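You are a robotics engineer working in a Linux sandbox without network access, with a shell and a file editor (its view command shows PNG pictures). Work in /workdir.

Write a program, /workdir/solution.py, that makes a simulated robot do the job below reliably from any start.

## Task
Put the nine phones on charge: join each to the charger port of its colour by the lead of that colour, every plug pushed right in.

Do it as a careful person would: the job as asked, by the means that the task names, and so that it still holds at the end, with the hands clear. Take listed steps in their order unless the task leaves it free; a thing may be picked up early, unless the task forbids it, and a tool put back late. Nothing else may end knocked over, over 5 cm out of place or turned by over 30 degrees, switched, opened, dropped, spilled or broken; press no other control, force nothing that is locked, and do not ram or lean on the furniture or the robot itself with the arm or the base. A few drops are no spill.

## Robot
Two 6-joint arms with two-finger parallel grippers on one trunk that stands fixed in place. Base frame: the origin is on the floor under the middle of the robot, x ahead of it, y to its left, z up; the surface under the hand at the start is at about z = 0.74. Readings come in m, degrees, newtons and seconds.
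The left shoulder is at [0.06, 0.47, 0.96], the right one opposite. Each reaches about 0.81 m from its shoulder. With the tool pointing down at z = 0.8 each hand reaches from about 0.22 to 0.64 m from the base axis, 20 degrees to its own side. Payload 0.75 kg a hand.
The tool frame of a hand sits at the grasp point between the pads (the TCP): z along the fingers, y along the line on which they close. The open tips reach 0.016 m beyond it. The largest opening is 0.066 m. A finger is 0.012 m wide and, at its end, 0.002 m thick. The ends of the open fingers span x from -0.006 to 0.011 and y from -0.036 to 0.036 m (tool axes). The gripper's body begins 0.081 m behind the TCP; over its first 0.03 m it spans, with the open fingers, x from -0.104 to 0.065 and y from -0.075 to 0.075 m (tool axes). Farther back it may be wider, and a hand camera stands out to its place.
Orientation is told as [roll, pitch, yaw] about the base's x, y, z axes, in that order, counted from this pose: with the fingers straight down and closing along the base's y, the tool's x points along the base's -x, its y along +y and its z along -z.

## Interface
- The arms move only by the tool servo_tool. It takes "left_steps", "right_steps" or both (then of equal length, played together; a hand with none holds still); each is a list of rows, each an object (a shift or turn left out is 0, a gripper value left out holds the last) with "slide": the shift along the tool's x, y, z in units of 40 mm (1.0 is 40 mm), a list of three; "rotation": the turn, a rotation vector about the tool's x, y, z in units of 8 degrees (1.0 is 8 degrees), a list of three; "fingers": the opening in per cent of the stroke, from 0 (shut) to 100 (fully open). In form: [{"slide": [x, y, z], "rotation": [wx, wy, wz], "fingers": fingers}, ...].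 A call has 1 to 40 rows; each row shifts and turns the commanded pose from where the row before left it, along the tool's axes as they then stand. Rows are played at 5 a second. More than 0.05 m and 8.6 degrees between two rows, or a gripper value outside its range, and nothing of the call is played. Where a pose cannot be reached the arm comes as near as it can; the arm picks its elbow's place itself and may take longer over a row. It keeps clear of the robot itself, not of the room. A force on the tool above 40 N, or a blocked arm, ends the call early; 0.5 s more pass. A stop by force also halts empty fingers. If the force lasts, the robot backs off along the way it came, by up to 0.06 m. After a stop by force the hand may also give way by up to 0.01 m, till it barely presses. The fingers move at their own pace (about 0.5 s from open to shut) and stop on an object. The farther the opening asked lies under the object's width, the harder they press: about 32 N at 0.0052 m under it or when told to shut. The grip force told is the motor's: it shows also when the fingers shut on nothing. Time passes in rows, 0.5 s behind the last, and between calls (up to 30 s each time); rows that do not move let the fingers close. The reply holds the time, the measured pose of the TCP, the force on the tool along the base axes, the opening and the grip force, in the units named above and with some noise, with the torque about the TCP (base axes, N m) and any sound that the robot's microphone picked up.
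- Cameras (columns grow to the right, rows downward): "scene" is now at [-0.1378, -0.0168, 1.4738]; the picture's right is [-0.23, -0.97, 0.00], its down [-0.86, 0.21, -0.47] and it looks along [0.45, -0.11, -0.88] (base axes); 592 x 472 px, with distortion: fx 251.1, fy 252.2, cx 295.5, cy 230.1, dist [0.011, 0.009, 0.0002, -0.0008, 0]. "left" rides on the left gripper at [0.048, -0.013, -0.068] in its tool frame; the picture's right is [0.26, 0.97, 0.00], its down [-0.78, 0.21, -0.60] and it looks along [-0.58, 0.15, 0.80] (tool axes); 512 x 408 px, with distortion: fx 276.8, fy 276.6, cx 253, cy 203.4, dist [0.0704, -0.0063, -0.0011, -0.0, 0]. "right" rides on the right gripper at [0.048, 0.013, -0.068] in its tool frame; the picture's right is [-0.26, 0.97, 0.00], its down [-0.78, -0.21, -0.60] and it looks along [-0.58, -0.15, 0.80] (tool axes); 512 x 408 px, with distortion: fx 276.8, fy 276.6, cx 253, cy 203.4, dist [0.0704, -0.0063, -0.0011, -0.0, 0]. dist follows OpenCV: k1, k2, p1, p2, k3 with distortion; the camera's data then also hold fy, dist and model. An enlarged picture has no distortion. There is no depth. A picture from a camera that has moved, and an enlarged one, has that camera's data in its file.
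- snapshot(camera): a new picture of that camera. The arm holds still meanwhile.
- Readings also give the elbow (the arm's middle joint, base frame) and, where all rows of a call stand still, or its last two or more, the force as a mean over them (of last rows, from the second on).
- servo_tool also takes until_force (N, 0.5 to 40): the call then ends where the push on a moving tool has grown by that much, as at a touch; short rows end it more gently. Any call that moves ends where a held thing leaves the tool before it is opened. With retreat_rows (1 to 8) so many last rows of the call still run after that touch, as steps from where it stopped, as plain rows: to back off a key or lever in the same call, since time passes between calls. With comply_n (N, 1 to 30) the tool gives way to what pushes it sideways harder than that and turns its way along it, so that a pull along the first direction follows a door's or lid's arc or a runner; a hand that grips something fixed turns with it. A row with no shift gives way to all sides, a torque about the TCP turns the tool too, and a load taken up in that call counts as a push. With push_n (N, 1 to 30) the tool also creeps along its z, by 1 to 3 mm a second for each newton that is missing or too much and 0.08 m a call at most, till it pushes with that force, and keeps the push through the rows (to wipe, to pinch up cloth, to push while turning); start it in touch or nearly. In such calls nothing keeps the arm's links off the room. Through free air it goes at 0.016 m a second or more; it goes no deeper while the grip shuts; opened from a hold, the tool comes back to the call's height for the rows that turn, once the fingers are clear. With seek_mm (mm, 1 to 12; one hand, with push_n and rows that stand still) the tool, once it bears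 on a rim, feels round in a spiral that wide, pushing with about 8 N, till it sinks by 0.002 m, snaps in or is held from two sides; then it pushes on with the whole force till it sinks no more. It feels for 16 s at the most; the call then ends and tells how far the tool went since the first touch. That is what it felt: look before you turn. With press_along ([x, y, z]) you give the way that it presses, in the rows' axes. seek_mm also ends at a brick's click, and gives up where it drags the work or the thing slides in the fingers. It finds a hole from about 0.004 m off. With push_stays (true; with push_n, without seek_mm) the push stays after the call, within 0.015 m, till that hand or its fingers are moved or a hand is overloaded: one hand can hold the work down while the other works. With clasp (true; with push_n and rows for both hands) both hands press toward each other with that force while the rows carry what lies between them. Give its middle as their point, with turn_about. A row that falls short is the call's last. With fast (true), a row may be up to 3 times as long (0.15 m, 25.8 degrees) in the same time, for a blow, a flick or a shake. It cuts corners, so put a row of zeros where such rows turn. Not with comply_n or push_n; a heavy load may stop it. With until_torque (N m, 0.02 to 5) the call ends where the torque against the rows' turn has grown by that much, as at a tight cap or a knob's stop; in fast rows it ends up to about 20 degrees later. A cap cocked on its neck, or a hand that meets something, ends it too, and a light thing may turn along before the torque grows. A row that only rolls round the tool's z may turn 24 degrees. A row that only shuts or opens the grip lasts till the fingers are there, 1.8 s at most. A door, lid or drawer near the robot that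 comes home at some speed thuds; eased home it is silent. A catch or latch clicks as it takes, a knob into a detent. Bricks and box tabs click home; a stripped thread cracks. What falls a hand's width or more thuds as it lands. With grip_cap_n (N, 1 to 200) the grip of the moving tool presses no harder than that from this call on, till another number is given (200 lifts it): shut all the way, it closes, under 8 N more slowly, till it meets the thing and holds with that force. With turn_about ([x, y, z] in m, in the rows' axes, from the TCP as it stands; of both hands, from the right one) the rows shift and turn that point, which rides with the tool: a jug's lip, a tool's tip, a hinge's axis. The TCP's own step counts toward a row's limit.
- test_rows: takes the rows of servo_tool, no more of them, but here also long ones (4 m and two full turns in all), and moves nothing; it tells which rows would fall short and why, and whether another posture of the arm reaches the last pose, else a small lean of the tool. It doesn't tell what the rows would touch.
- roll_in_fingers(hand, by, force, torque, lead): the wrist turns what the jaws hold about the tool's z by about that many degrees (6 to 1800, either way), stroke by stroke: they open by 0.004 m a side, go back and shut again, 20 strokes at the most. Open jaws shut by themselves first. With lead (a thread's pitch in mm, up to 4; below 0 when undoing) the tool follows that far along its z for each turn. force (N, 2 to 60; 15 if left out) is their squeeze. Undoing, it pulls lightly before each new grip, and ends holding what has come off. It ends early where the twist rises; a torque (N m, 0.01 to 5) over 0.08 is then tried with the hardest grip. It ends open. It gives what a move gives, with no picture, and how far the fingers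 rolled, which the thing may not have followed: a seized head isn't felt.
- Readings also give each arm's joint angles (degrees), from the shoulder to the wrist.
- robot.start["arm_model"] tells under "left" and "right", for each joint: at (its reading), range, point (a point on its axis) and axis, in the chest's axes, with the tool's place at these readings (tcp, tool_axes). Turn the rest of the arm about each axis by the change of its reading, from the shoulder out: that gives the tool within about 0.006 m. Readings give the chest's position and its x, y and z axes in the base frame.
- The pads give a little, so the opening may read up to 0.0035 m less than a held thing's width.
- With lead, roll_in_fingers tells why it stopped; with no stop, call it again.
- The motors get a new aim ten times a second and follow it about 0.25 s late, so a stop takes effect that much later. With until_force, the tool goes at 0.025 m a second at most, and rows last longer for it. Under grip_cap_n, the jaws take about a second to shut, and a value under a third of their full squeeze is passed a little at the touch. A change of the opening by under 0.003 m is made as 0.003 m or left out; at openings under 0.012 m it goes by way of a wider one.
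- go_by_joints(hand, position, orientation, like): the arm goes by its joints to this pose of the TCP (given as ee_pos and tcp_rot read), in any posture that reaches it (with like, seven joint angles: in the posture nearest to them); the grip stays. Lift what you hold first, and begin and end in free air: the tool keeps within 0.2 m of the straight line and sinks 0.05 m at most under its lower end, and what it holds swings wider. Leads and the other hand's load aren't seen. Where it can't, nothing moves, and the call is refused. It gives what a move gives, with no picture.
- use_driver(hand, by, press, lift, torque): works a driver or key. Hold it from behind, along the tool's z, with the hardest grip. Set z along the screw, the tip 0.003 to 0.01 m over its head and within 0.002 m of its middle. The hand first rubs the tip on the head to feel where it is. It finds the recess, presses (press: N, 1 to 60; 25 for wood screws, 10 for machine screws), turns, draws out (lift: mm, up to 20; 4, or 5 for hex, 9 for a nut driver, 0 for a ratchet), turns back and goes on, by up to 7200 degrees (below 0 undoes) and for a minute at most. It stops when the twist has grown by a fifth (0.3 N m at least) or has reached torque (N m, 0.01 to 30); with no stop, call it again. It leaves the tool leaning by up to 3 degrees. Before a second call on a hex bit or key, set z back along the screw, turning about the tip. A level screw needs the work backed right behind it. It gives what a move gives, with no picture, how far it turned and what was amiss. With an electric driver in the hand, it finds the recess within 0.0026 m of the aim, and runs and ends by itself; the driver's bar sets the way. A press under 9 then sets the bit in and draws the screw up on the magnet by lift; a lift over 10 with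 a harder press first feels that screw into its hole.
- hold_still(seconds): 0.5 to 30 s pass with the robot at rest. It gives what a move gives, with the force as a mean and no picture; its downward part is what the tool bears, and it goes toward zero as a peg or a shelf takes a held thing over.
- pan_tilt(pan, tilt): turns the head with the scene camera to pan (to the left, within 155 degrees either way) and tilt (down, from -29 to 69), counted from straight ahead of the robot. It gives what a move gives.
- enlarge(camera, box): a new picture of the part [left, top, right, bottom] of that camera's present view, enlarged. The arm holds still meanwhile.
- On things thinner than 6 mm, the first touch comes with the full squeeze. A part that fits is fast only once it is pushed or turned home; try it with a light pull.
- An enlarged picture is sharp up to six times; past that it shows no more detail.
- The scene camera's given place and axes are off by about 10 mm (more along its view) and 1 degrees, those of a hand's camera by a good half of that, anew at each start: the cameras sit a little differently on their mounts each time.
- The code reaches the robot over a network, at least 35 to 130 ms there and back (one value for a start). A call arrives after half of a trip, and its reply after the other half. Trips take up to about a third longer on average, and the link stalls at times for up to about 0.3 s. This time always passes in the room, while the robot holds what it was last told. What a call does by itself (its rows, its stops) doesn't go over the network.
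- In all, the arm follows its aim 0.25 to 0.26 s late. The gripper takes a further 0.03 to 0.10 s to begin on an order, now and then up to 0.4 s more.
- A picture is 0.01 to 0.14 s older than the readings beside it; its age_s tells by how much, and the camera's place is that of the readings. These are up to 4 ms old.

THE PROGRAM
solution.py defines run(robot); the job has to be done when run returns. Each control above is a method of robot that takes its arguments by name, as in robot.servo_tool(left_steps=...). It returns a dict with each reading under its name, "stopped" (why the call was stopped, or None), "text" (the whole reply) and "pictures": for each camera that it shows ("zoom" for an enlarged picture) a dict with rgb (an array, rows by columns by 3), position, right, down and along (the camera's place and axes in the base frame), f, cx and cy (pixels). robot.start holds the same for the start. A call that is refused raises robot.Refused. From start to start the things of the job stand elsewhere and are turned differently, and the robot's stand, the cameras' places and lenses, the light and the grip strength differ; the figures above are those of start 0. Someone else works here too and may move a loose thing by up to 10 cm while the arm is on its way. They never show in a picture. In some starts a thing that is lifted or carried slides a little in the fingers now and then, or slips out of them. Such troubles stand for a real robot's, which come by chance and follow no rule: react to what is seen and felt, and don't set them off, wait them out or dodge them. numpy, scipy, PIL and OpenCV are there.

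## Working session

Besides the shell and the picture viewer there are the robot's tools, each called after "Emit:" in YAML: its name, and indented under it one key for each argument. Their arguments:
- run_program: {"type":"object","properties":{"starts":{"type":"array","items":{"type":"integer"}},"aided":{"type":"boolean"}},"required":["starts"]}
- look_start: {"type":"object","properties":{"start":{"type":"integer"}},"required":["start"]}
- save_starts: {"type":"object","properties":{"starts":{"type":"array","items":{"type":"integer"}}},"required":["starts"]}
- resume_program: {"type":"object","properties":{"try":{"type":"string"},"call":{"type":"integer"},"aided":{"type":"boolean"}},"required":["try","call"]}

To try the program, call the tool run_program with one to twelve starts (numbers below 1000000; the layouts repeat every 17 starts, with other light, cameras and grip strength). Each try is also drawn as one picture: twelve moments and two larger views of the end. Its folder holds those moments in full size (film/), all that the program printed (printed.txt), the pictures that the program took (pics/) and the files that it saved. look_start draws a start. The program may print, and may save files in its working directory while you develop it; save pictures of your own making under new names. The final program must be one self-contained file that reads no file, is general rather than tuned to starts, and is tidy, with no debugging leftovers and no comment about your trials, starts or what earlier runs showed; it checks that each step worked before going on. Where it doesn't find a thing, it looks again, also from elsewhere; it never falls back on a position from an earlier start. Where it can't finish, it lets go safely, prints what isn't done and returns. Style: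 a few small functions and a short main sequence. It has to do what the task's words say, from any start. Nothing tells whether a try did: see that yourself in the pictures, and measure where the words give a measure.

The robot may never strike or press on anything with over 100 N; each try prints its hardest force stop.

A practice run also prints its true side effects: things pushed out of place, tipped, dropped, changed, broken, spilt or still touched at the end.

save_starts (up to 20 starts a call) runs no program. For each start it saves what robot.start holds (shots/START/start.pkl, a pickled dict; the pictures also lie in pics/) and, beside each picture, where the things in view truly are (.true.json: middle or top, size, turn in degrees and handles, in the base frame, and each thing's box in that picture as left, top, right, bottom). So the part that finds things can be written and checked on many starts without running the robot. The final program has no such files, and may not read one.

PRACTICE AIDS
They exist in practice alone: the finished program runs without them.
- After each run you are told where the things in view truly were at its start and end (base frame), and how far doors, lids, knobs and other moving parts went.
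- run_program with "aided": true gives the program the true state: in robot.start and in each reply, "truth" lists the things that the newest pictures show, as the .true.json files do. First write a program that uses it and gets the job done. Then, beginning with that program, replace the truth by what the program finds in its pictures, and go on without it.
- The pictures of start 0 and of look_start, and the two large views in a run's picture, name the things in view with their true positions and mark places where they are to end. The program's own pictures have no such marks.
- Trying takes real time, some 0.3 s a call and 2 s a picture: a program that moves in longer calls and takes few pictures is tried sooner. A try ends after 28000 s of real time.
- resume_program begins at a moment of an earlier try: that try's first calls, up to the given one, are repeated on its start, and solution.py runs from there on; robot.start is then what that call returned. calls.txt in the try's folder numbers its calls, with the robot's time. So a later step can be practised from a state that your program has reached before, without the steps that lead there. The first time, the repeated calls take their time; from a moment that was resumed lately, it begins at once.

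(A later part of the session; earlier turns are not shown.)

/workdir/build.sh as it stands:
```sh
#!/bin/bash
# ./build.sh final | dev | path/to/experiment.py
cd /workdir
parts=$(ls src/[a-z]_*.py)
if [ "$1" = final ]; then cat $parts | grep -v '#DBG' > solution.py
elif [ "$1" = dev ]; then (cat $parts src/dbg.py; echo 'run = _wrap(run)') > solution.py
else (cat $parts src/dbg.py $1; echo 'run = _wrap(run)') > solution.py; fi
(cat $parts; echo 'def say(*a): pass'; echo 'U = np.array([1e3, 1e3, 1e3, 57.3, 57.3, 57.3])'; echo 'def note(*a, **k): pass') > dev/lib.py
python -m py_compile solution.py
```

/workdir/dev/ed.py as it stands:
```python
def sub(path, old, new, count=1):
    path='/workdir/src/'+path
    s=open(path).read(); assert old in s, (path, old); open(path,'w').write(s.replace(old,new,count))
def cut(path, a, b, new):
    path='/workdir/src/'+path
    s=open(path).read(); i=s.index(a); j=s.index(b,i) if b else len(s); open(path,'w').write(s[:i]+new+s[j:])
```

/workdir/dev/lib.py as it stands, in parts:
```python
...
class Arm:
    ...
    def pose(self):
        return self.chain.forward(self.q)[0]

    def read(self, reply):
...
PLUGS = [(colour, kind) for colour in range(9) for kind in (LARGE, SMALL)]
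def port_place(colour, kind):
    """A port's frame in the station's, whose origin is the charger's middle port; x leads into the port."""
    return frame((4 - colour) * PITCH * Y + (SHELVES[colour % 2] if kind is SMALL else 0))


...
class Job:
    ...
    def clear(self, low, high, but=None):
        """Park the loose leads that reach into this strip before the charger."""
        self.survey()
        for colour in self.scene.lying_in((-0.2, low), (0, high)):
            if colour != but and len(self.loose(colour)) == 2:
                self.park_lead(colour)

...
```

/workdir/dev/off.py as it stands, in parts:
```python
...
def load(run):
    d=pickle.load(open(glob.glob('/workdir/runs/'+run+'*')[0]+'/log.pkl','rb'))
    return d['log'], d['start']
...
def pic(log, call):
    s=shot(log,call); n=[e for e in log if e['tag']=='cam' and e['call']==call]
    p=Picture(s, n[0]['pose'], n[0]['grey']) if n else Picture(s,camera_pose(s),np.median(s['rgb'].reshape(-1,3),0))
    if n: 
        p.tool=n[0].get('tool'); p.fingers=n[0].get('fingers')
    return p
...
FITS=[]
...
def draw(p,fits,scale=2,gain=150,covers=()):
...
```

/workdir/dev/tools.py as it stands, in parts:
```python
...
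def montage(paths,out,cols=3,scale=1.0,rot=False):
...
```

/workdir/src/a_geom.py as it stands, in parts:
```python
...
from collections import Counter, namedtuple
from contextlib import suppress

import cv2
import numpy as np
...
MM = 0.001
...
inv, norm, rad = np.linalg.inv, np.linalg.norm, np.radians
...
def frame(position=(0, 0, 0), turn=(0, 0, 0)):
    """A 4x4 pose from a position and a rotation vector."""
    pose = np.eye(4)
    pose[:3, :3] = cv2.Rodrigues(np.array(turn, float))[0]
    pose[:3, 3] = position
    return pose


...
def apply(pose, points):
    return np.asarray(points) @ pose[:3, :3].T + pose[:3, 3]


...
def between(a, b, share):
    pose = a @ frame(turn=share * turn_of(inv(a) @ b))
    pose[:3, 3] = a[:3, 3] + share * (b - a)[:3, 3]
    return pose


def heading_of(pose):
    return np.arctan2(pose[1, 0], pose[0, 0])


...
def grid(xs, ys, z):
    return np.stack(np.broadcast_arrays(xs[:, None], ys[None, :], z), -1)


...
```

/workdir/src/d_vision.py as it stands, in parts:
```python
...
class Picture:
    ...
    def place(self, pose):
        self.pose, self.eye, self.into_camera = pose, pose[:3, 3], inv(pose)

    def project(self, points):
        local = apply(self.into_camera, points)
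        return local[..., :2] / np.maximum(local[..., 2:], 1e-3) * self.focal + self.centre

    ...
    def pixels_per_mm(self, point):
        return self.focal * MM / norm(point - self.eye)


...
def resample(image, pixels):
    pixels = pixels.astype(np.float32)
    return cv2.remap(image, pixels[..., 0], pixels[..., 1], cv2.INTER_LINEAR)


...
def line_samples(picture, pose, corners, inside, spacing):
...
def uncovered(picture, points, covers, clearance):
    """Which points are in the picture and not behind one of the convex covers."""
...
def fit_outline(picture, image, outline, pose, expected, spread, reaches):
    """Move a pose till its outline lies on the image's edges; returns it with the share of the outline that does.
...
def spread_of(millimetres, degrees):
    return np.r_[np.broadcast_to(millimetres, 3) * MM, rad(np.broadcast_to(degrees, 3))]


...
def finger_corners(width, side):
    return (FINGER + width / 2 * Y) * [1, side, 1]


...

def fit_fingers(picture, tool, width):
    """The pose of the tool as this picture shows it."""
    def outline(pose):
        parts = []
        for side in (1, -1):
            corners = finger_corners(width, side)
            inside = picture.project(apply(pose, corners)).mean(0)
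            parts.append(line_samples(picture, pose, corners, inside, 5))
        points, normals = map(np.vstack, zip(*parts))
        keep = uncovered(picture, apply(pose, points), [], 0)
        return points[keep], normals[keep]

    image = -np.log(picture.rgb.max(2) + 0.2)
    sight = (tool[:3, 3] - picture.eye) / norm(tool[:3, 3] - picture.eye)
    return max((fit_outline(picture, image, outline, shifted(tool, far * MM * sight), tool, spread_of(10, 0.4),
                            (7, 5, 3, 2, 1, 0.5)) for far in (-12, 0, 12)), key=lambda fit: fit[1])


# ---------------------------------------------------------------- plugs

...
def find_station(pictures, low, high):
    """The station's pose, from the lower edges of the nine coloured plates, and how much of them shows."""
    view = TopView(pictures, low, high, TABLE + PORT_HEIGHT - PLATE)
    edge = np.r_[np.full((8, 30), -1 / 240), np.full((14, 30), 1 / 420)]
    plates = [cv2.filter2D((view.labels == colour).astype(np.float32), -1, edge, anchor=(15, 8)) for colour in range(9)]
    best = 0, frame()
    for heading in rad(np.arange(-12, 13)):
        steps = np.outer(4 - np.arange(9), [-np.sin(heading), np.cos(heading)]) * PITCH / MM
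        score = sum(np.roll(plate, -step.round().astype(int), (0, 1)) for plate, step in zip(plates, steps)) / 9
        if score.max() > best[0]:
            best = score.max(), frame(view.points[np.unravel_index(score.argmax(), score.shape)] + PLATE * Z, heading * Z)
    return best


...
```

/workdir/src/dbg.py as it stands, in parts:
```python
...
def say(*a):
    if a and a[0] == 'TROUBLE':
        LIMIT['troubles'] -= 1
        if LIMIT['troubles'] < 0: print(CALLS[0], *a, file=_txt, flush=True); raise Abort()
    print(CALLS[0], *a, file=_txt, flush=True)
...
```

```bash
cd /workdir; cat src/h_job.py src/dbg.py; cat dev/a20.py dev/off.py dev/sum.sh dev/ed.py
```

```text
# ---------------------------------------------------------------- the job

# The work goes from left to right, each lead's large plug first: its small one then lies flat, on the free side.
FRONT = 0.27   # half the width of the strip before the charger, which the joined leads need
# Where a lead's large plug may be laid down: before the charger, or on either side of the station.
SPOTS = [(x * MM, y * MM) for x in range(-90, 241, 30) for y in range(-495, 541, 15) if x < -40 or not -285 < y < 330]


def before_port(colour, kind, aside=0.03):
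    """Where a plug waits on the table for its port."""
    return lying(kind, -0.04, port_place(colour, kind)[1, 3] - aside - SPAN * (kind is SMALL))


class Job:
    def __init__(self, robot):
        self.left, self.right = self.hands = [Hand(robot, side) for side in ("left", "right")]
        self.seats, self.known, self.snags, self.pops, self.patience = {}, {}, Counter(), 0, 40
        self.scene = Scene(robot)

    def find_station(self):
        for hand in self.hands:
            hand.park()
            hand.anchor(hand.goal)
        self.scene.find_station()

    def calibrate(self, hand):
        self.clear_hands()
        hand.find_fingers(self.scene.station)
        hand.calibrate(self.scene.station)

    def clear_hands(self, working=None):
        for hand in self.hands:
            if hand is not working:
                hand.park()

    def survey(self):
        self.clear_hands()
        self.scene.survey(self.seats)

    def loose(self, colour):
        return [kind for kind in (LARGE, SMALL) if (colour, kind) not in self.seats]

    def note_seat(self, colour, kind, seat):
        """Note that a plug is in, or with None that it is not."""
        self.seats = {plug: seat for plug, seat in {**self.seats, (colour, kind): seat}.items() if seat}
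        boxes = [port_place(*plug)[:3, 3] + np.array([[-32, -8, -21], [0, 8, 4]]) * MM for plug in self.seats]
        self.left.obstacles = self.right.obstacles = np.array([*STATION, *boxes])

    def search(self, colour):
        """Look for a lead's plugs with the hands' cameras, over the whole table."""
        for hand in self.hands:
            self.clear_hands(hand)
            for x, y in ((-0.08, 0.08), (-0.08, 0.3), (0.12, 0.34), (0.28, 0.34)):
                middle = apply(hand.station, (x, y * hand.sign, 0.004 - PORT_HEIGHT))
                pose = hand.eased(hand_pose(middle + (-0.08, 0, 0.2), 10))
                if hand.strain(pose) < np.inf:
                    hand.travel(pose)
                    plugs = best_plugs(hand.blobs(colour, middle, 0.15), self.loose(colour))
                    if plugs:
                        return {kind: inv(hand.station) @ pose for kind, pose in plugs.items()}
        raise Trouble("the %s lead is not in view" % NAMES[colour])

    def locate(self, colour):
        """Where the loose plugs of a lead lie."""
        self.survey()
        plugs = self.scene.plugs(colour, self.loose(colour)) or self.search(colour)
        say('locate', NAMES[colour], {k.name: (p[:2, 3] * 1e3, round(np.degrees(heading_of(p)))) for k, p in plugs.items()}) #DBG
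        return plugs

    def table_grips(self, kind, place):
        return {**self.left.table_grips(kind, place), **self.right.table_grips(kind, place)}

    def port_grips(self, colour, kind):
        return {**self.left.port_grips(colour, kind), **self.right.port_grips(colour, kind)}

    def spot_grips(self, x, y):
        key = round(x / MM), round(y / MM)
            self.known[key] = {grip: cost for grip, cost in self.table_grips(LARGE, lying(LARGE, x, y)).items()
                               if grip[0].strain(grip[0].station @ lying(LARGE, x, y) @ grip_pose(LARGE, grip[1])) < 1}

    def handles(self, colour, kind, place):
        """What each grip on a plug costs; it counts against the grip if cables lie close or it has failed before."""
        extra = self.scene.hemmed(colour, kind, place) + 2 * self.snags[colour, kind]
        return {grip: cost + extra + self.snags[colour, kind, grip] for grip, cost in self.table_grips(kind, place).items()}

    def pick(self, colour, kind, place, wanted):
        hand, lean = grip = cheapest(common(self.handles(colour, kind, place), wanted))
        self.clear_hands(hand)
        self.snags.update([(colour, kind), (colour, kind, grip)])
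        hand.pick(colour, kind, place, lean, wanted)
        self.snags[colour, kind] = 0
        self.snags[colour, kind, grip] -= 1
        return hand

    def takers(self, colour):
        """The hands that can bring a lead to its port; the right one can always pass it on."""
        return {hand for (hand, _), cost in self.port_grips(colour, LARGE).items() if cost < 2} | {self.right}

    def way_on(self, x, y, wanted, takers, parking):
        """What it costs to go on from a lead whose large plug lies here."""
        grips = self.spot_grips(x, y)
        if not any(hand in takers for hand, _ in grips):
            return 30
        return min(common(grips, wanted).values(), default=4 if parking else 12) + 12 * (parking and abs(y - 0.01) < FRONT + 0.02)

    def plan_relay(self, colour, plugs, parking):
        """The plug by which to take a lead, and where to lay it."""
        handles = {kind: self.handles(colour, kind, place) for kind, place in plugs.items()}
        wanted = self.port_grips(colour, LARGE)
        takers = self.takers(colour) if parking else {hand for hand, _ in wanted}
        taken = min([port_place(*plug)[1, 3] - 0.07 for plug in self.seats], default=1)
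        best = np.inf, None
        for least, x, y in sorted((self.scene.crowding(colour, x, y) + abs(x + 0.06) * 2 + abs(y) * 2, x, y) for x, y in SPOTS):
            if least > best[0]:
                break
            for kind, grips in handles.items() if not taken < y < FRONT + 0.03 else ():
                ways = common(grips, self.spot_grips(x, y - SPAN * (kind is SMALL)))
                if ways:
                    cost = least + min(ways.values()) + 3 * (kind is SMALL) + self.way_on(x, y, wanted, takers, parking)
                    best = min(best, (cost, kind, x, y - SPAN * (kind is SMALL)), key=lambda option: option[0])
        if best[1] is None:
            raise Trouble("no hand can take the %s lead" % NAMES[colour])
        say('relay', NAMES[colour], parking, round(best[0], 1), best[1].name, np.round(best[2:], 3)) #DBG
        return best[1:]

    def relay(self, colour, plugs, parking):
        """Lay a lead somewhere better."""
        kind, x, y = self.plan_relay(colour, plugs, parking)
        hand = self.pick(colour, kind, plugs[kind], self.spot_grips(x, y))
        hand.carry(lying(kind, x, y))
        hand.check_grip(colour)
        hand.set_down(lying(kind, x, y))

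    def in_reach(self, colour, plugs):
        takers = self.takers(colour)
        return any(hand in takers for kind, plug in plugs.items() for hand, _ in self.table_grips(kind, plug))

    def park_lead(self, colour):
        """Lay a lead out of the way, where it needs no handing over from left to right any more."""
        for _ in range(4):
            plugs = self.locate(colour)
            if self.in_reach(colour, plugs) and colour not in self.scene.lying_in((-0.26, 0.025 - FRONT), (0, FRONT - 0.05)):
                return
            self.relay(colour, plugs, True)

    def clear(self, low, high, but=None):
        """Park the loose leads that reach into this strip before the charger."""
        self.survey()
        for colour in self.scene.lying_in((-0.2, low), (0, high)):
            if colour != but and len(self.loose(colour)) == 2:
                self.park_lead(colour)

    def sort_leads(self):
        """While the middle is free, pass to the right hand the leads whose ports only it can reach."""
        middle = -self.right.station[1, 3]
        self.survey()
        for colour in range(9):
            if not self.in_reach(colour, self.scene.plugs(colour, self.loose(colour))):
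                self.clear(middle - 0.09, middle + 0.05, colour)
                self.park_lead(colour)

    def fetch_lead(self, colour):
        """Take a loose lead by its large plug and bring it before its ports."""
        y, wanted = port_place(colour, LARGE)[1, 3], self.port_grips(colour, LARGE)
        self.clear(y - 0.115, y + 0.02, colour)
        for bearable in (6, 7, 10, 20):
            plugs = self.locate(colour)
            if LARGE in plugs and min(common(self.handles(colour, LARGE, plugs[LARGE]), wanted).values(), default=np.inf) < bearable:
                hand = self.pick(colour, LARGE, plugs[LARGE], wanted)
                hand.carry(before_port(colour, LARGE, hand.aside(colour) * MM))
                return hand
            self.relay(colour, plugs, False)
        raise Trouble("the %s lead cannot be brought to its port" % NAMES[colour])

    def fetch_end(self, colour, kind):
        """Take the loose plug of a lead whose other end is in, and raise it to its port's height."""
        home, wanted = before_port(colour, kind), self.port_grips(colour, kind)
        place = self.locate(colour)[kind]
        if not common(self.table_grips(kind, place), wanted):
            hand = self.pick(colour, kind, place, self.table_grips(kind, home))
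            hand.move(hand.eased(shifted(hand.pose, 0.03 * Z)), shifted(hand.station @ home @ inv(hand.held), 0.03 * Z), step=0.02)
            hand.set_down(home)
            place = home
        hand = self.pick(colour, kind, place, wanted)
        hand.home = home
        hand.move(hand.eased(shifted(hand.pose, (-0.005, 0, port_place(colour, kind)[2, 3] + PORT_HEIGHT))), step=0.02)
        return hand

    def unplug(self, colour, kind, plug):
        """Take a plug out of its port again."""
        hand, lean, seat = self.seats[colour, kind]
        self.clear_hands(hand)
        hand.hover(kind, plug, lean)
        hand.home = before_port(colour, kind)
        hand.grasp(colour, kind, plug, lean)
        hand.pull_out(seat)
        self.note_seat(colour, kind, None)
        return hand

    def verify(self, colour, kind):
        """Look whether a plug is in its seat; one that is half out is pushed in anew."""
        hand, _, seat = self.seats[colour, kind]
        plug = hand.find_seated(colour, kind, seat)
        if plug is None:
            say('GONE', plug_name(colour, kind)) #DBG
            self.note_seat(colour, kind, None)
        elif difference(seat, plug)[0] < -3.5 * MM:
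            say('AJAR', plug_name(colour, kind)) #DBG
            self.note_seat(colour, kind, self.unplug(colour, kind, plug).insert(colour))

    def verify_all(self):
        """If a plug was heard to come out, look at all that were in."""
        pops = self.left.pops + self.right.pops
        for (colour, kind), (hand, lean, seat) in self.seats.items() if pops > self.pops else ():
            self.clear_hands(hand)
            hand.hover(kind, seat, lean)
            self.verify(colour, kind)
        self.pops = pops

    def push_in(self, hand, colour):
        kind = hand.kind
        self.note_seat(colour, kind, hand.insert(colour))
        self.verify(colour, kind)

    def join(self, colour):
        say('=== JOIN', NAMES[colour], self.left.reply['time'], self.right.reply['time']) #DBG
        self.snags[colour] += 1
        if self.loose(colour) == [SMALL] and self.snags[colour] % 3 == 0:   # its small plug lies badly: lay the lead anew
            hand = self.unplug(colour, LARGE, self.seats[colour, LARGE].pose)
            hand.carry(before_port(colour, LARGE, hand.aside(colour) * MM))
            self.push_in(hand, colour)
        for kind in self.loose(colour):
            self.push_in(self.fetch_lead(colour) if len(self.loose(colour)) == 2 else self.fetch_end(colour, kind), colour)

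    def attempt(self, step, *arguments):
        """Do a step; after trouble, clear the hands away and begin it again. Tells whether it was done."""
        for _ in range(min(5, self.patience)):
            try:
                step(*arguments)
                return True
            except Trouble as trouble:
                say('TROUBLE', trouble) #DBG
                self.patience -= 1
                self.withdraw()
        return False

    def withdraw(self):
        for hand in self.hands * 2:
            with suppress(Trouble):
                hand.withdraw()


def run(robot):
    job = Job(robot)
    if job.attempt(job.find_station) and all(job.attempt(job.calibrate, hand) for hand in job.hands):
        job.attempt(job.sort_leads)
        for colour in list(range(9)) * 3:
            if job.loose(colour):
                job.attempt(job.join, colour)
                job.attempt(job.verify_all)
    job.withdraw()
    for colour in range(9):
        for kind in job.loose(colour):
            print("Not done: %s is not in its port." % plug_name(colour, kind))

import pickle, time as _time, traceback
np.set_printoptions(precision=2, suppress=True, linewidth=200)
LOG = []
U = np.array([1e3, 1e3, 1e3, 57.3, 57.3, 57.3])
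_txt = open('log.txt', 'w')
CALLS = [0]
LIMIT = dict(troubles=10, time=1900)
class Abort(BaseException): pass
def say(*a):
    if a and a[0] == 'TROUBLE':
        LIMIT['troubles'] -= 1
        if LIMIT['troubles'] < 0: print(CALLS[0], *a, file=_txt, flush=True); raise Abort()
    print(CALLS[0], *a, file=_txt, flush=True)
def note(tag, **kw):
    LOG.append(dict(tag=tag, call=CALLS[0], **kw))
def _brief(t):
    return ' | '.join(l for l in t.split('\n') if not l.startswith(('stops so far', 'left_', 'right_', 'chest', 'head', 'time', 'left joint', 'right joint')))
class Spy:
    def __init__(s, robot):
        s._r = robot; s.start = robot.start; s.Refused = robot.Refused
    def __getattr__(s, name):
        def call(**kw):
            r = getattr(s._r, name)(**kw); CALLS[0] += 1
            if 'pictures' in r and name in ('enlarge', 'snapshot'):
                for k, p in r['pictures'].items():
                    p['call'] = CALLS[0]
                    note('pic', cam=kw['camera'], pic={**p, 'rgb': cv2.imencode('.jpg', p['rgb'][:, :, ::-1], [1, 95, cv2.IMWRITE_JPEG_SAMPLING_FACTOR, cv2.IMWRITE_JPEG_SAMPLING_FACTOR_444])[1]})
            else:
                if r.get('time', 0) > LIMIT['time']: raise Abort()
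                note('reply', name=name, r={k: v for k, v in r.items() if k not in ('pictures', 'text', 'truth')})
                if _brief(r['text']).strip(): say('  TEXT', r.get('time'), _brief(r['text']))
            return r
        return call
def _wrap(main):
    def run(robot):
        t0 = _time.time(); c0 = _time.process_time()
        try: main(Spy(robot))
        except Abort: say('ABORTED'); print('aborted')
        except Exception:
            say(traceback.format_exc()); print(traceback.format_exc()[-600:])
        finally:
            say('real', round(_time.time() - t0), 'cpu', round(_time.process_time() - c0))
            pickle.dump(dict(log=LOG, start={k: v for k, v in robot.start.items() if k != 'pictures'}), open('log.pkl', 'wb'))
    return run
from off import *
from tools import montage
ims=[]
for run,calls in (('024_start54',(13,28,30,32,34)),('024_start63',(13,15,28))):
    log,start=load(run)
    for c in calls:
        p=pic(log,c); n=[e for e in log if e['tag']=='cam' and e['call']==c][0]
        FITS.clear(); seen,share=fit_fingers(p,n['tool'],n['width'])
        best=[f for f in FITS if f['share']==share]
        im=draw(p,best[:1],1,gain=220); cv2.putText(im,'%s %d %.2f'%(run[-2:],c,share),(3,22),0,.8,(0,255,255),2); ims.append(im)
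        print(run,c,n['width'],[round(f['share'],2) for f in FITS])
montage(ims,'/workdir/tmp/a.png',4,.9)
log,start=load('024_start63')
for c in (32,35,38,41):
    p=pic(log,c); g=np.array([.477,.081]); s,seen=find_station([p],g-(.08,.3),g+(.08,.3)); print(c,s,seen[:3,3],np.degrees(heading_of(seen)))
import sys, pickle, glob, cv2, numpy as np
import lib; from lib import *
np.set_printoptions(precision=2, suppress=True, linewidth=200)
U = np.array([1e3, 1e3, 1e3, 57.3, 57.3, 57.3])
def load(run):
    d=pickle.load(open(glob.glob('/workdir/runs/'+run+'*')[0]+'/log.pkl','rb'))
    return d['log'], d['start']
def shot(log, call):
    e=[e for e in log if e['tag']=='pic' and e['call']==call][0]
    s=dict(e['pic']); s['rgb']=cv2.imdecode(s['rgb'],1)[:,:,::-1]; return s
def pic(log, call):
    s=shot(log,call); n=[e for e in log if e['tag']=='cam' and e['call']==call]
    p=Picture(s, n[0]['pose'], n[0]['grey']) if n else Picture(s,camera_pose(s),np.median(s['rgb'].reshape(-1,3),0))
    if n: 
        p.tool=n[0].get('tool'); p.fingers=n[0].get('fingers')
    return p
def save(rgb,name='/workdir/tmp/a.png',scale=1):
    cv2.imwrite(name, cv2.resize(np.clip(rgb*110,0,255).astype('u1')[...,::-1],None,fx=scale,fy=scale,interpolation=cv2.INTER_NEAREST))
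FITS=[]
def _note(tag,**k):
    if tag=='fit': FITS.append(k)
lib.note=_note
def draw(p,fits,scale=2,gain=150,covers=()):
    im=cv2.resize(np.clip(np.maximum(p.rgb[...,::-1],0)**.7*gain,0,255).astype('u1'),None,fx=scale,fy=scale,interpolation=cv2.INTER_CUBIC)
    T=lambda u: tuple((((u+.5)*scale-.5)*16).astype(int))
    for c in covers: cv2.polylines(im,[cv2.convexHull((p.project(c)*scale).astype('i4'))],True,(255,255,0),1)
    for f in fits:
        for u,v in zip(f['px'],f['found']):
            cv2.circle(im,T(u),18,(0,255,0),-1,cv2.LINE_AA,4); cv2.line(im,T(u),T(u+(v-u)*8),(255,0,255),1,cv2.LINE_AA,4)
    return im[::-1,::-1].copy()
#!/bin/bash
# sum.sh RUN : one line per lead with troubles
for d in /workdir/runs/$1_start*; do echo "== $(basename $d) $(grep -h ' real ' $d/log.txt)"; grep -E "JOIN|TROUBLE|pop|STOPPED|MISSED|GONE|AJAR| IN |SHORT|ABORT|Traceback|relay" $d/log.txt | sed -E 's/ IN .*/ IN/; s/^[0-9]+ +IN/+/; s/^[0-9]+ MISSED.*/m/; s/=== JOIN ([a-z]+) .*/\1:/; s/TROUBLE the/!/; s/ plug//; s/^[0-9]+ relay ([a-z]+) .*/(\1)/' | cut -c1-90 | tr '\n' ' ' | sed 's/  */ /g'; echo; done
def sub(path, old, new, count=1):
    path='/workdir/src/'+path
    s=open(path).read(); assert old in s, (path, old); open(path,'w').write(s.replace(old,new,count))
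def cut(path, a, b, new):
    path='/workdir/src/'+path
    s=open(path).read(); i=s.index(a); j=s.index(b,i) if b else len(s); open(path,'w').write(s[:i]+new+s[j:])
```

```bash
cd /workdir; ls runs | tr '\n' ' '; grep -h fingers runs/02[134]*/log.txt | head -70; cat dev/tools.py | head -40
```

```text
002_start0 003_start0 004_start0 005_start0 005_start1 005_start2 005_start3 005_start4 005_start5 005_start6 005_start7 005_start8 006_start10 006_start11 006_start12 006_start13 006_start14 006_start15 006_start16 006_start9 007_start0 007_start17 008_start0 009_start34 010_start34 011_start34 012_start0 012_start17 013_start17 014_start17 015_start17 016_start0 017_start0 018_start0 018_start1 019_start1 019_start2 019_start3 019_start5 020_start1 020_start2 020_start3 021_start35 021_start38 021_start42 021_start47 022_start35 022_start38 022_start42 023_start35 023_start42 023_start47 024_start38 024_start42 024_start54 024_start63 13 left fingers 0.93 [-2.08 -0.26  9.39  0.27  0.05 -0.17]
15 left fingers 0.92 [ 0.16 -0.02 -0.38  0.15  0.01  0.03]
28 right fingers 0.96 [ 6.15 -2.23  0.53 -0.1   0.14  0.33]
30 right fingers 0.96 [ 0.18  0.11 -0.42 -0.    0.03  0.01]
701 TROUBLE the orange small plug is not in the fingers
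1806 TROUBLE the white small plug sits badly in the fingers
1892 TROUBLE the purple small plug sits badly in the fingers
13 left fingers 0.86 [ 1.5   7.11 -0.25  0.43 -0.01 -0.3 ]
15 left fingers 0.82 [-0.3   0.08  0.64  0.12 -0.03 -0.06]
28 right fingers 0.85 [ 0.86 -1.02  2.36 -0.35 -0.05  0.06]
30 right fingers 0.66 [ 1.66  1.03 -3.68 -0.23 -0.03  0.17]
32 right fingers 0.9 [ 0.09 -0.04 -0.15 -0.18  0.02 -0.09]
2017 TROUBLE the pink small plug sits badly in the fingers
2218 TROUBLE the pink small plug sits badly in the fingers
13 left fingers 0.95 [-4.   -3.35  4.84  0.26 -0.08  0.03]
15 left fingers 0.94 [-0.49  0.15  0.99  0.14 -0.1   0.13]
49 left fingers 0.95 [ 0.51 -0.06 -0.99  0.05 -0.02  0.06]
83 left fingers 0.95 [ 0.02  0.   -0.01  0.03 -0.02  0.03]
117 left fingers 0.95 [ 0.    0.   -0.    0.02 -0.01  0.01]
151 left fingers 0.95 [-0.    0.    0.    0.01  0.    0.01]
185 right fingers 0.88 [ 0.08  1.57 -8.87 -0.08  0.03 -0.22]
187 right fingers 0.83 [-0.48 -0.12  0.8  -0.09  0.02 -0.08]
729 TROUBLE the blue small plug is not in the fingers
755 TROUBLE the blue small plug is not in the fingers
1058 TROUBLE the green small plug is not in the fingers
1075 TROUBLE the green small plug is not in the fingers
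1092 TROUBLE the green small plug is not in the fingers
13 left fingers 0.77 [ 8.8  -4.43 -5.78  0.15 -0.01  0.37]
15 left fingers 0.83 [-0.22  0.11  0.55  0.23 -0.06  0.17]
28 right fingers 0.81 [ 9.2   0.83  1.44 -0.18 -0.12 -0.02]
30 right fingers 0.74 [-0.21 -0.07  0.63 -0.11 -0.12 -0.09]
32 right fingers 0.89 [ 0.31  0.02 -0.85 -0.03 -0.06 -0.01]
1102 TROUBLE the purple small plug sits badly in the fingers
13 right fingers 0.95 [ 6.15 -2.23  0.53 -0.1   0.14  0.33]
15 right fingers 0.96 [ 0.19  0.11 -0.42 -0.01  0.04  0.01]
13 right fingers 0.88 [ 0.08  1.57 -8.86 -0.09  0.03 -0.22]
15 right fingers 0.82 [-0.48 -0.12  0.8  -0.09  0.02 -0.08]
13 right fingers 0.81 [ 9.2   0.82  1.44 -0.18 -0.12 -0.02]
15 right fingers 0.74 [-0.21 -0.07  0.63 -0.11 -0.12 -0.09]
17 right fingers 0.9 [ 0.31  0.02 -0.85 -0.03 -0.06 -0.01]
13 left fingers 0.86 [ 1.5   7.11 -0.25  0.43 -0.01 -0.3 ]
15 left fingers 0.82 [-0.3   0.08  0.64  0.12 -0.03 -0.05]
28 right fingers 0.84 [ 0.86 -1.02  2.36 -0.35 -0.05  0.06]
30 right fingers 0.66 [ 1.66  1.03 -3.68 -0.23 -0.03  0.17]
32 right fingers 0.9 [ 0.09 -0.04 -0.15 -0.18  0.02 -0.09]
13 left fingers 0.96 [-4.   -3.35  4.84  0.26 -0.07  0.03]
15 left fingers 0.94 [-0.49  0.15  0.99  0.14 -0.1   0.13]
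28 right fingers 0.87 [ 0.08  1.57 -8.86 -0.08  0.03 -0.22]
30 right fingers 0.84 [-0.47 -0.12  0.79 -0.1   0.02 -0.08]
318 TROUBLE the pink large plug is not in the fingers
13 left fingers 0.9 [ 2.7   1.49 -5.32 -0.35  0.13  0.49]
15 left fingers 0.89 [-0.4   0.14  0.78 -0.05  0.12  0.13]
28 right fingers 0.73 [ 15.15   1.36 -11.59  -0.11   0.05   0.54]
30 right fingers 0.79 [-0.55 -0.92  1.99  0.01 -0.09  0.03]
32 right fingers 0.82 [-1.5  -1.25  4.11  0.11  0.03 -0.34]
34 right fingers 0.77 [ 1.78  1.7  -5.14 -0.11 -0.07  0.35]
13 left fingers 0.61 [ 13.67  -0.69 -10.02   0.15   0.02   0.54]
15 left fingers 0.86 [ 0.11  0.05 -0.39  0.22  0.02  0.19]
28 right fingers 0.87 [ 1.85  4.2  -2.26 -0.28 -0.07 -0.18]
30 right fingers 0.94 [ 0.18 -0.   -0.38 -0.23 -0.1  -0.16]
64 right fingers 0.95 [-0.13 -0.11  0.35 -0.09 -0.07 -0.16]
98 right fingers 0.94 [ 0.02 -0.03 -0.02 -0.07 -0.04 -0.1 ]
132 right fingers 0.96 [ 0.01 -0.01 -0.02 -0.05 -0.03 -0.05]
166 right fingers 0.96 [ 0.   -0.01 -0.   -0.02 -0.02 -0.03]
import json, numpy as np, cv2
def load(path):
    path=path.replace('.png','').replace('.json','')
    d=json.load(open(path+'.json'))
    for k in ('position','right','down','along','dist'):
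        if k in d: d[k]=np.array(d[k],float)
    d['rgb']=cv2.imread(path+'.png')[:,:,::-1].copy()
    return d
def ray(p,uv):
    uv=np.array(uv,float).reshape(-1,2)
    if 'dist' in p:
        K=np.array([[p['f'],0,p['cx']],[0,p['fy'],p['cy']],[0,0,1]])
        n=cv2.undistortPoints(uv[:,None],K,p['dist'])[:,0]
    else: n=(uv-[p['cx'],p['cy']])/p['f']
    return n[:,:1]*p['right']+n[:,1:]*p['down']+p['along']
def onz(p,uv,z):
    r=ray(p,uv); return p['position']+r*((z-p['position'][2])/r[:,2:])
def onx(p,uv,x):
    r=ray(p,uv); return p['position']+r*((x-p['position'][0])/r[:,:1])
def montage(paths,out,cols=3,scale=1.0,rot=False):
    ims=[]
    for q in paths:
        im=cv2.imread(q) if isinstance(q,str) else q
        if rot: im=im[::-1,::-1].copy()
        if scale!=1: im=cv2.resize(im,None,fx=scale,fy=scale,interpolation=cv2.INTER_AREA)
        if isinstance(q,str): cv2.putText(im,q.split('/')[-1][:-4],(3,12),0,0.4,(0,255,255),1)
        ims.append(im)
    H=max(i.shape[0] for i in ims); W=max(i.shape[1] for i in ims)
    rows=(len(ims)+cols-1)//cols
    M=np.zeros((rows*H,cols*W,3),np.uint8)
    for k,im in enumerate(ims):
        M[k//cols*H:k//cols*H+im.shape[0],k%cols*W:k%cols*W+im.shape[1]]=im
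    cv2.imwrite(out,M)
```

```bash
cd /workdir/dev; cat > p1.py <<'EOF'
from ed import *
cut('d_vision.py','def fit_fingers(','# ---------------------------------------------------------------- plugs','''def finger_outline(picture, tool):
    parts = []
    for side in (1, -1):
        corners = finger_corners(picture.width, side)
        parts.append(line_samples(picture, tool, corners, picture.project(apply(tool, corners)).mean(0), 5))
    points, normals = map(np.vstack, zip(*parts))
    keep = uncovered(picture, apply(tool, points), [], 0)
    return points[keep], normals[keep]


def fit_fingers(pictures):
    """The tool's pose as pictures of several openings, placed in its frame, show it, and how well they agree."""
    eye, axes = pictures[0].eye, pictures[0].pose[:3, :3]
    across = np.arange(-14, 14, 0.5) * MM
    shifts = grid(across, across, 0).reshape(-1, 3) @ axes.T + np.arange(-30, 31, 2)[:, None, None] * MM * eye / norm(eye)
    images, score = [-np.log(picture.rgb.max(2) + 0.2) for picture in pictures], 0
    for picture, image in zip(pictures, images):
        scale, (points, normals) = picture.pixels_per_mm(0), finger_outline(picture, frame())
        slope = np.dstack(np.gradient(cv2.GaussianBlur(image, (0, 0), 0.35 * scale))[::-1]) * scale
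        falls = [-(resample(slope, picture.project(points + layer[:, None])) * normals).sum(2) for layer in shifts]
        score = score + np.clip(np.array(falls) / 0.25, -0.5, 1).mean(2)
    tool = frame(shifts[np.unravel_index(score.argmax(), score.shape)])
    fits = [fit_outline(picture, image, partial(finger_outline, picture), tool, tool, spread_of(10, 0.4), (1, 0.7, 0.5))
            for picture, image in zip(pictures, images)]
    apart = max(norm((pose - fits[0][0])[:3, 3]) for pose, _ in fits)
    say('   fingers', round(score.max() / len(fits), 2), tool[:3, 3] * 1e3, [(round(s, 2), p[:3, 3] * 1e3) for p, s in fits]) #DBG
    return between(fits[0][0], fits[-1][0], 0.3), min(share for _, share in fits) - apart / 0.02


''')
sub('a_geom.py','from contextlib import suppress\n','from contextlib import suppress\nfrom functools import partial\n')
EOF
python p1.py; cd ..; ./build.sh dev; cd dev; cat > a21.py <<'EOF'
from off import *
import re,time
from tools import montage
lib.say=print
ims=[]
for run in ('021_start35','021_start38','021_start42','021_start47','024_start54','024_start63'):
    log,start=load(run)
    txt=open(glob.glob('/workdir/runs/'+run)[0]+'/log.txt').read()
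    for side in ('left','right'):
        calls=[int(m) for m in re.findall(r'(\d+) %s fingers'%side,txt)][:2]
        ps=[];mount=None
        for c in calls:
            p=pic(log,c); n=[e for e in log if e['tag']=='cam' and e['call']==c][0]
            if 'tool' not in n: break
            if mount is None: mount=inv(n['tool'])@p.pose
            p.place(mount); p.width=n['width']; ps.append(p)
        if len(ps)<2: print('skip',run); continue
        FITS.clear(); t=time.time(); print(run,side,end=' '); seen,q=fit_fingers(ps); print('     ',round(q,2),round(time.time()-t,1))
        for p,f in zip(ps,FITS):
            im=draw(p,[f],1,gain=220); cv2.putText(im,'%s %s %.2f'%(run[-2:],side,f['share']),(3,22),0,.8,(0,0,255),2); ims.append(im)
montage(ims,'/workdir/tmp/a.png',6,.6)
EOF
python a21.py
```

```text
021_start35 left    fingers 1.0 [-1.98 -0.43  8.62] [(np.float64(0.92), array([-2.09, -0.26,  9.41])), (np.float64(0.94), array([-1.92, -0.27,  9.02]))]
      0.9 3.0
021_start35 right    fingers 1.0 [ 5.91 -2.07  1.37] [(np.float64(0.96), array([ 6.15, -2.23,  0.53])), (np.float64(0.96), array([ 6.35, -2.15,  0.12]))]
      0.93 2.7
021_start38 left    fingers 1.0 [ 1.41  6.87 -0.3 ] [(np.float64(0.86), array([ 1.5 ,  7.11, -0.26])), (np.float64(0.82), array([1.27, 7.21, 0.22]))]
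      0.79 3.0
021_start38 right    fingers 1.0 [ 0.69 -0.86  2.82] [(np.float64(0.85), array([ 0.86, -1.02,  2.35])), (np.float64(0.78), array([ 0.63, -1.08,  2.85]))]
      0.75 2.8
021_start42 left    fingers 1.0 [-4.08 -3.5   5.21] [(np.float64(0.95), array([-4.01, -3.35,  4.84])), (np.float64(0.92), array([-4.51, -3.23,  5.82]))]
      0.87 3.0
021_start42 right    fingers 0.95 [ 0.65  1.65 -9.17] [(np.float64(0.89), array([ 0.08,  1.57, -8.88])), (np.float64(0.83), array([-0.43,  1.5 , -8.01]))]
      0.78 2.8
021_start47 left    fingers 0.99 [ 8.65 -4.23 -5.43] [(np.float64(0.77), array([ 8.8 , -4.43, -5.79])), (np.float64(0.74), array([ 8.53, -4.41, -5.26]))]
      0.71 2.6
021_start47 right    fingers 1.0 [9.21 0.9  1.82] [(np.float64(0.81), array([9.2 , 0.82, 1.43])), (np.float64(0.76), array([8.98, 0.78, 2.02]))]
      0.73 2.4
024_start54 left    fingers 0.98 [ 3.09  1.33 -5.51] [(np.float64(0.91), array([ 2.7 ,  1.49, -5.34])), (np.float64(0.85), array([ 2.25,  1.57, -4.46]))]
      0.8 2.9
024_start54 right    fingers 0.99 [12.97 -1.21 -3.38] [(np.float64(0.77), array([13.21, -1.03, -4.95])), (np.float64(0.77), array([13.04, -1.03, -4.54]))]
      0.74 2.4
024_start63 left    fingers 0.98 [13.74 -0.67 -9.92] [(np.float64(0.64), array([ 13.68,  -0.69, -10.03])), (np.float64(0.71), array([ 13.72,  -0.77, -10.42]))]
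      0.62 2.4
024_start63 right    fingers 1.0 [ 2.13  4.25 -2.65] [(np.float64(0.89), array([ 1.85,  4.2 , -2.26])), (np.float64(0.86), array([ 2.01,  4.26, -2.63]))]
      0.84 3.0
```

View /workdir/tmp/a.png

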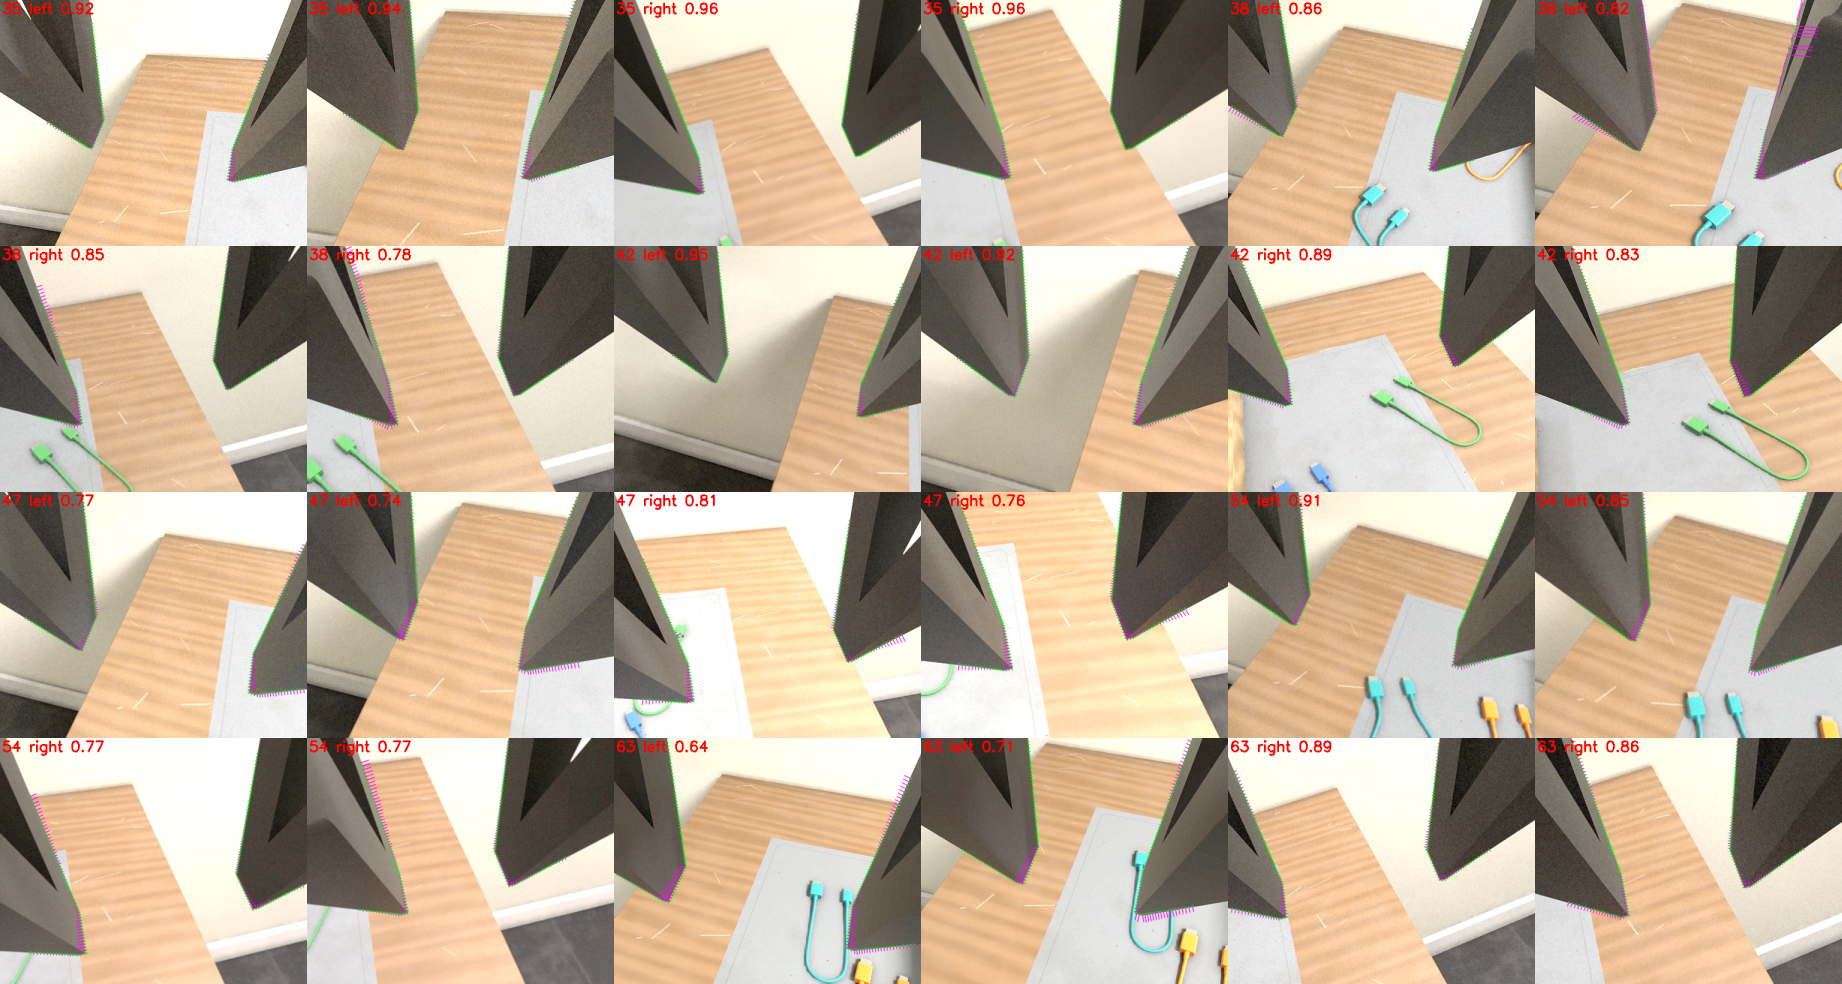

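```bash
cd /workdir/dev; cat > p2.py <<'EOF'
from ed import *
sub('d_vision.py','''    apart = max(norm((pose - fits[0][0])[:3, 3]) for pose, _ in fits)
''','')
sub('d_vision.py','''    return between(fits[0][0], fits[-1][0], 0.3), min(share for _, share in fits) - apart / 0.02''','''    return between(fits[0][0], fits[-1][0], 0.3), score.max() / len(pictures)''')
sub('d_vision.py','''"""The tool's pose as pictures of several openings, placed in its frame, show it, and how well they agree."""''','''"""The tool's pose as pictures of two openings, placed in its frame, show it, and the share of the outline seen."""''')
sub('d_vision.py','rad(np.arange(-12, 13))','rad(np.arange(-25, 26))')
EOF
python p2.py; cd ..; ./build.sh dev; grep -E "view|TROUBLE" runs/024_start63/log.txt | head -30; grep -E "view" runs/024_start{38,42,54}/log.txt | cut -c1-170; cd dev; cat > a22.py <<'EOF'
from off import *
from tools import montage
log,start=load('024_start63')
ims=[]
for c in (32,35,38,41):
    p=pic(log,c); g=np.array([.477,.081]); s,seen=find_station([p],g-(.08,.3),g+(.08,.3)); print(c,s,seen[:3,3],np.degrees(heading_of(seen)))
    im=np.clip(p.rgb[...,::-1]*110,0,255).astype('u1').copy()
    for col,k in PLUGS:
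        u=p.project(apply(seen,port_place(col,k)[:3,3])); cv2.circle(im,tuple(u.astype(int)),3,(255,0,255),-1)
    ims.append(im[::-1,::-1].copy())
montage(ims,'/workdir/tmp/a.png',2,1.3)
EOF
python a22.py
```

```text
18 left view 0 7 7 0.06569411359310952 [ 0.04  0.18  0.13  0.14  0.13 -1.17] [477.65  79.58 761.  ] -0.838686661704524
20 left view 0 7 14 0.1202543136503778 [ 0.24  0.31  0.27 -0.49  0.21  0.11] [477.49  80.58 761.  ] -0.24076834331090205
22 left view 25 6 20 0.2552201767061005 [ 0.11  0.02  0.53 -0.06  0.27 -0.62] [475.56  82.89 761.  ] -0.6458434235267831
24 left view -30 8 18 0.5001734762729293 [ 0.1   0.32  0.2  -0.25  0.26 -0.45] [476.86  81.68 761.  ] -0.6830108148223799
60 TROUBLE the right hand does not see the ports
94 TROUBLE the right hand does not see the ports
128 TROUBLE the right hand does not see the ports
162 TROUBLE the right hand does not see the ports
196 TROUBLE the right hand does not see the ports
runs/024_start38/log.txt:18 left view 0 6 6 0.14320981974820232 [-0.08  0.17  0.13  3.38  0.61 -0.52] [472.51  24.03 761.  ] 0.034539188014741457
runs/024_start38/log.txt:20 left view 0 6 12 0.1380496519674304 [-0.18  0.15  0.37  3.15 -0.34 -0.76] [473.23  20.68 761.  ] -0.22076572522101207
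runs/024_start38/log.txt:22 left view 25 5 17 0.2896424028980276 [-0.25 -0.07  0.59  3.4  -0.15 -1.05] [472.23  23.09 761.  ] -0.4471712218052172
runs/024_start38/log.txt:24 left view -30 8 22 0.46081747185865707 [-0.33  0.15  0.44  3.14  0.12 -1.02] [472.33  24.77 761.  ] -0.7203223203080413
runs/024_start38/log.txt:35 right view 0 6 6 0.03341440080969248 [-0.03  0.07  0.03  1.05 -0.12  0.21] [481.06  29.08 761.  ] -0.011143586018350133
runs/024_start38/log.txt:37 right view 0 7 12 0.0979282665650151 [-0.08  0.17  0.24  0.58 -0.79  0.39] [482.08  30.73 761.  ] 0.12792118054231627
runs/024_start38/log.txt:39 right view 25 6 18 0.13885217065884986 [-0.09 -0.04  0.51  0.68 -0.64  0.32] [481.26  28.77 761.  ] 0.17864962687951635
runs/024_start38/log.txt:41 right view -30 8 26 0.2950273935015103 [-0.16  0.24  0.17  0.59 -0.75  0.21] [482.02  30.3  761.  ] 0.3665270995283135
runs/024_start42/log.txt:18 left view 0 6 5 0.13663419495059037 [-0.07 -0.3  -0.19  1.6  -0.18  2.49] [ 486.1  -114.26  761.  ] 1.6545705686220091
runs/024_start42/log.txt:20 left view 0 4 9 0.17959302393511017 [-0.39  0.15  0.25  0.03 -1.77  2.77] [ 489.55 -116.1   761.  ] 0.6890299802894764
runs/024_start42/log.txt:22 left view 25 5 14 0.1730579645535104 [-0.44  0.11  0.17  0.14 -1.54  2.51] [ 490.24 -115.38  761.  ] 0.5042884649248649
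runs/024_start42/log.txt:24 left view -30 7 19 0.4331739274344236 [-0.45  0.04  0.37 -0.09 -1.15  2.75] [ 489.76 -111.91  761.  ] 0.46320703596558155
runs/024_start42/log.txt:33 right view 0 7 7 0.1039431218394485 [-0.01  0.09  0.01  1.55 -1.32  1.33] [ 477.62 -115.17  761.  ] 1.9187296696147975
runs/024_start42/log.txt:35 right view 0 7 14 0.1476893035448078 [ 0.39  0.2   0.33  0.35 -0.9   3.83] [ 477.47 -119.04  761.  ] 0.7994481208203417
runs/024_start42/log.txt:37 right view 25 7 21 0.1523016939805118 [ 0.45  0.28  0.26  0.2  -0.98  4.07] [ 478.02 -117.92  761.  ] 0.6043632269439867
runs/024_start42/log.txt:39 right view -30 8 29 0.2310686113012791 [ 0.42  0.7  -0.17 -0.06 -0.88  4.24] [ 479.47 -117.08  761.  ] 0.6937147140178078
runs/024_start42/log.txt:1113 TROUBLE the yellow lead is not in view
runs/024_start42/log.txt:1134 TROUBLE the yellow lead is not in view
runs/024_start42/log.txt:1155 TROUBLE the yellow lead is not in view
runs/024_start42/log.txt:1176 TROUBLE the yellow lead is not in view
runs/024_start42/log.txt:1197 TROUBLE the yellow lead is not in view
runs/024_start42/log.txt:1218 TROUBLE the yellow lead is not in view
runs/024_start42/log.txt:1239 TROUBLE the yellow lead is not in view
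runs/024_start42/log.txt:1260 TROUBLE the yellow lead is not in view
runs/024_start42/log.txt:1281 TROUBLE the yellow lead is not in view
runs/024_start54/log.txt:18 left view 0 7 7 0.15699447934130728 [-0.05 -0.13 -0.11  3.71 -1.18  0.76] [475.66  19.21 761.  ] -0.8074587071747498
runs/024_start54/log.txt:20 left view 0 7 14 0.1359809695180357 [-0.03 -0.02  0.17  2.94 -1.54  1.51] [476.75  19.98 761.  ] -0.7802485762386294
runs/024_start54/log.txt:22 left view 25 7 21 0.25642702273771456 [-0.17 -0.02  0.08  3.06 -1.    1.13] [477.3   23.45 761.  ] -1.243942870623402
runs/024_start54/log.txt:24 left view -30 8 25 0.4033158072596312 [-0.24  0.11  0.02  2.92 -0.85  1.14] [477.07  24.74 761.  ] -1.455143010082077
runs/024_start54/log.txt:37 right view 0 4 4 0.10157352155497762 [-0.   -0.16 -0.09 -2.44  0.55  1.21] [492.45  17.33 761.  ] -0.6667714938449992
runs/024_start54/log.txt:39 right view 0 6 10 0.07872327535231549 [ 0.07  0.    0.17 -3.23  0.39  2.18] [493.48  15.82 761.  ] -0.8523227472802718
runs/024_start54/log.txt:41 right view 25 5 9 0.6080793667289577 [-0.14 -0.32  0.57 -2.88 -0.53  1.17] [490.84  17.69 761.  ] -0.28461781052973617
runs/024_start54/log.txt:43 right view -30 6 10 1.5620463051489033 [-0.   -0.14  0.4  -3.18 -0.02  1.95] [492.23  16.53 761.  ] -0.6591610287040878
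runs/024_start54/log.txt:45 right view 0 7 14 1.0309881011191142 [ 0.19 -0.21  0.62 -3.26 -0.37  2.51] [491.23  18.72 761.  ] -1.281633038886667
runs/024_start54/log.txt:47 right view 0 6 20 0.7132134924935543 [ 0.28 -0.11  0.45 -3.23 -0.39  2.68] [491.94  20.41 761.  ] -1.5378613778196324
32 0.4545635 [0.49 0.09 0.76] 14.0
35 0.24212964 [0.46 0.09 0.76] 14.0
38 0.27070105 [0.48 0.08 0.76] 12.0
41 0.43756616 [0.47 0.09 0.76] 11.0
```

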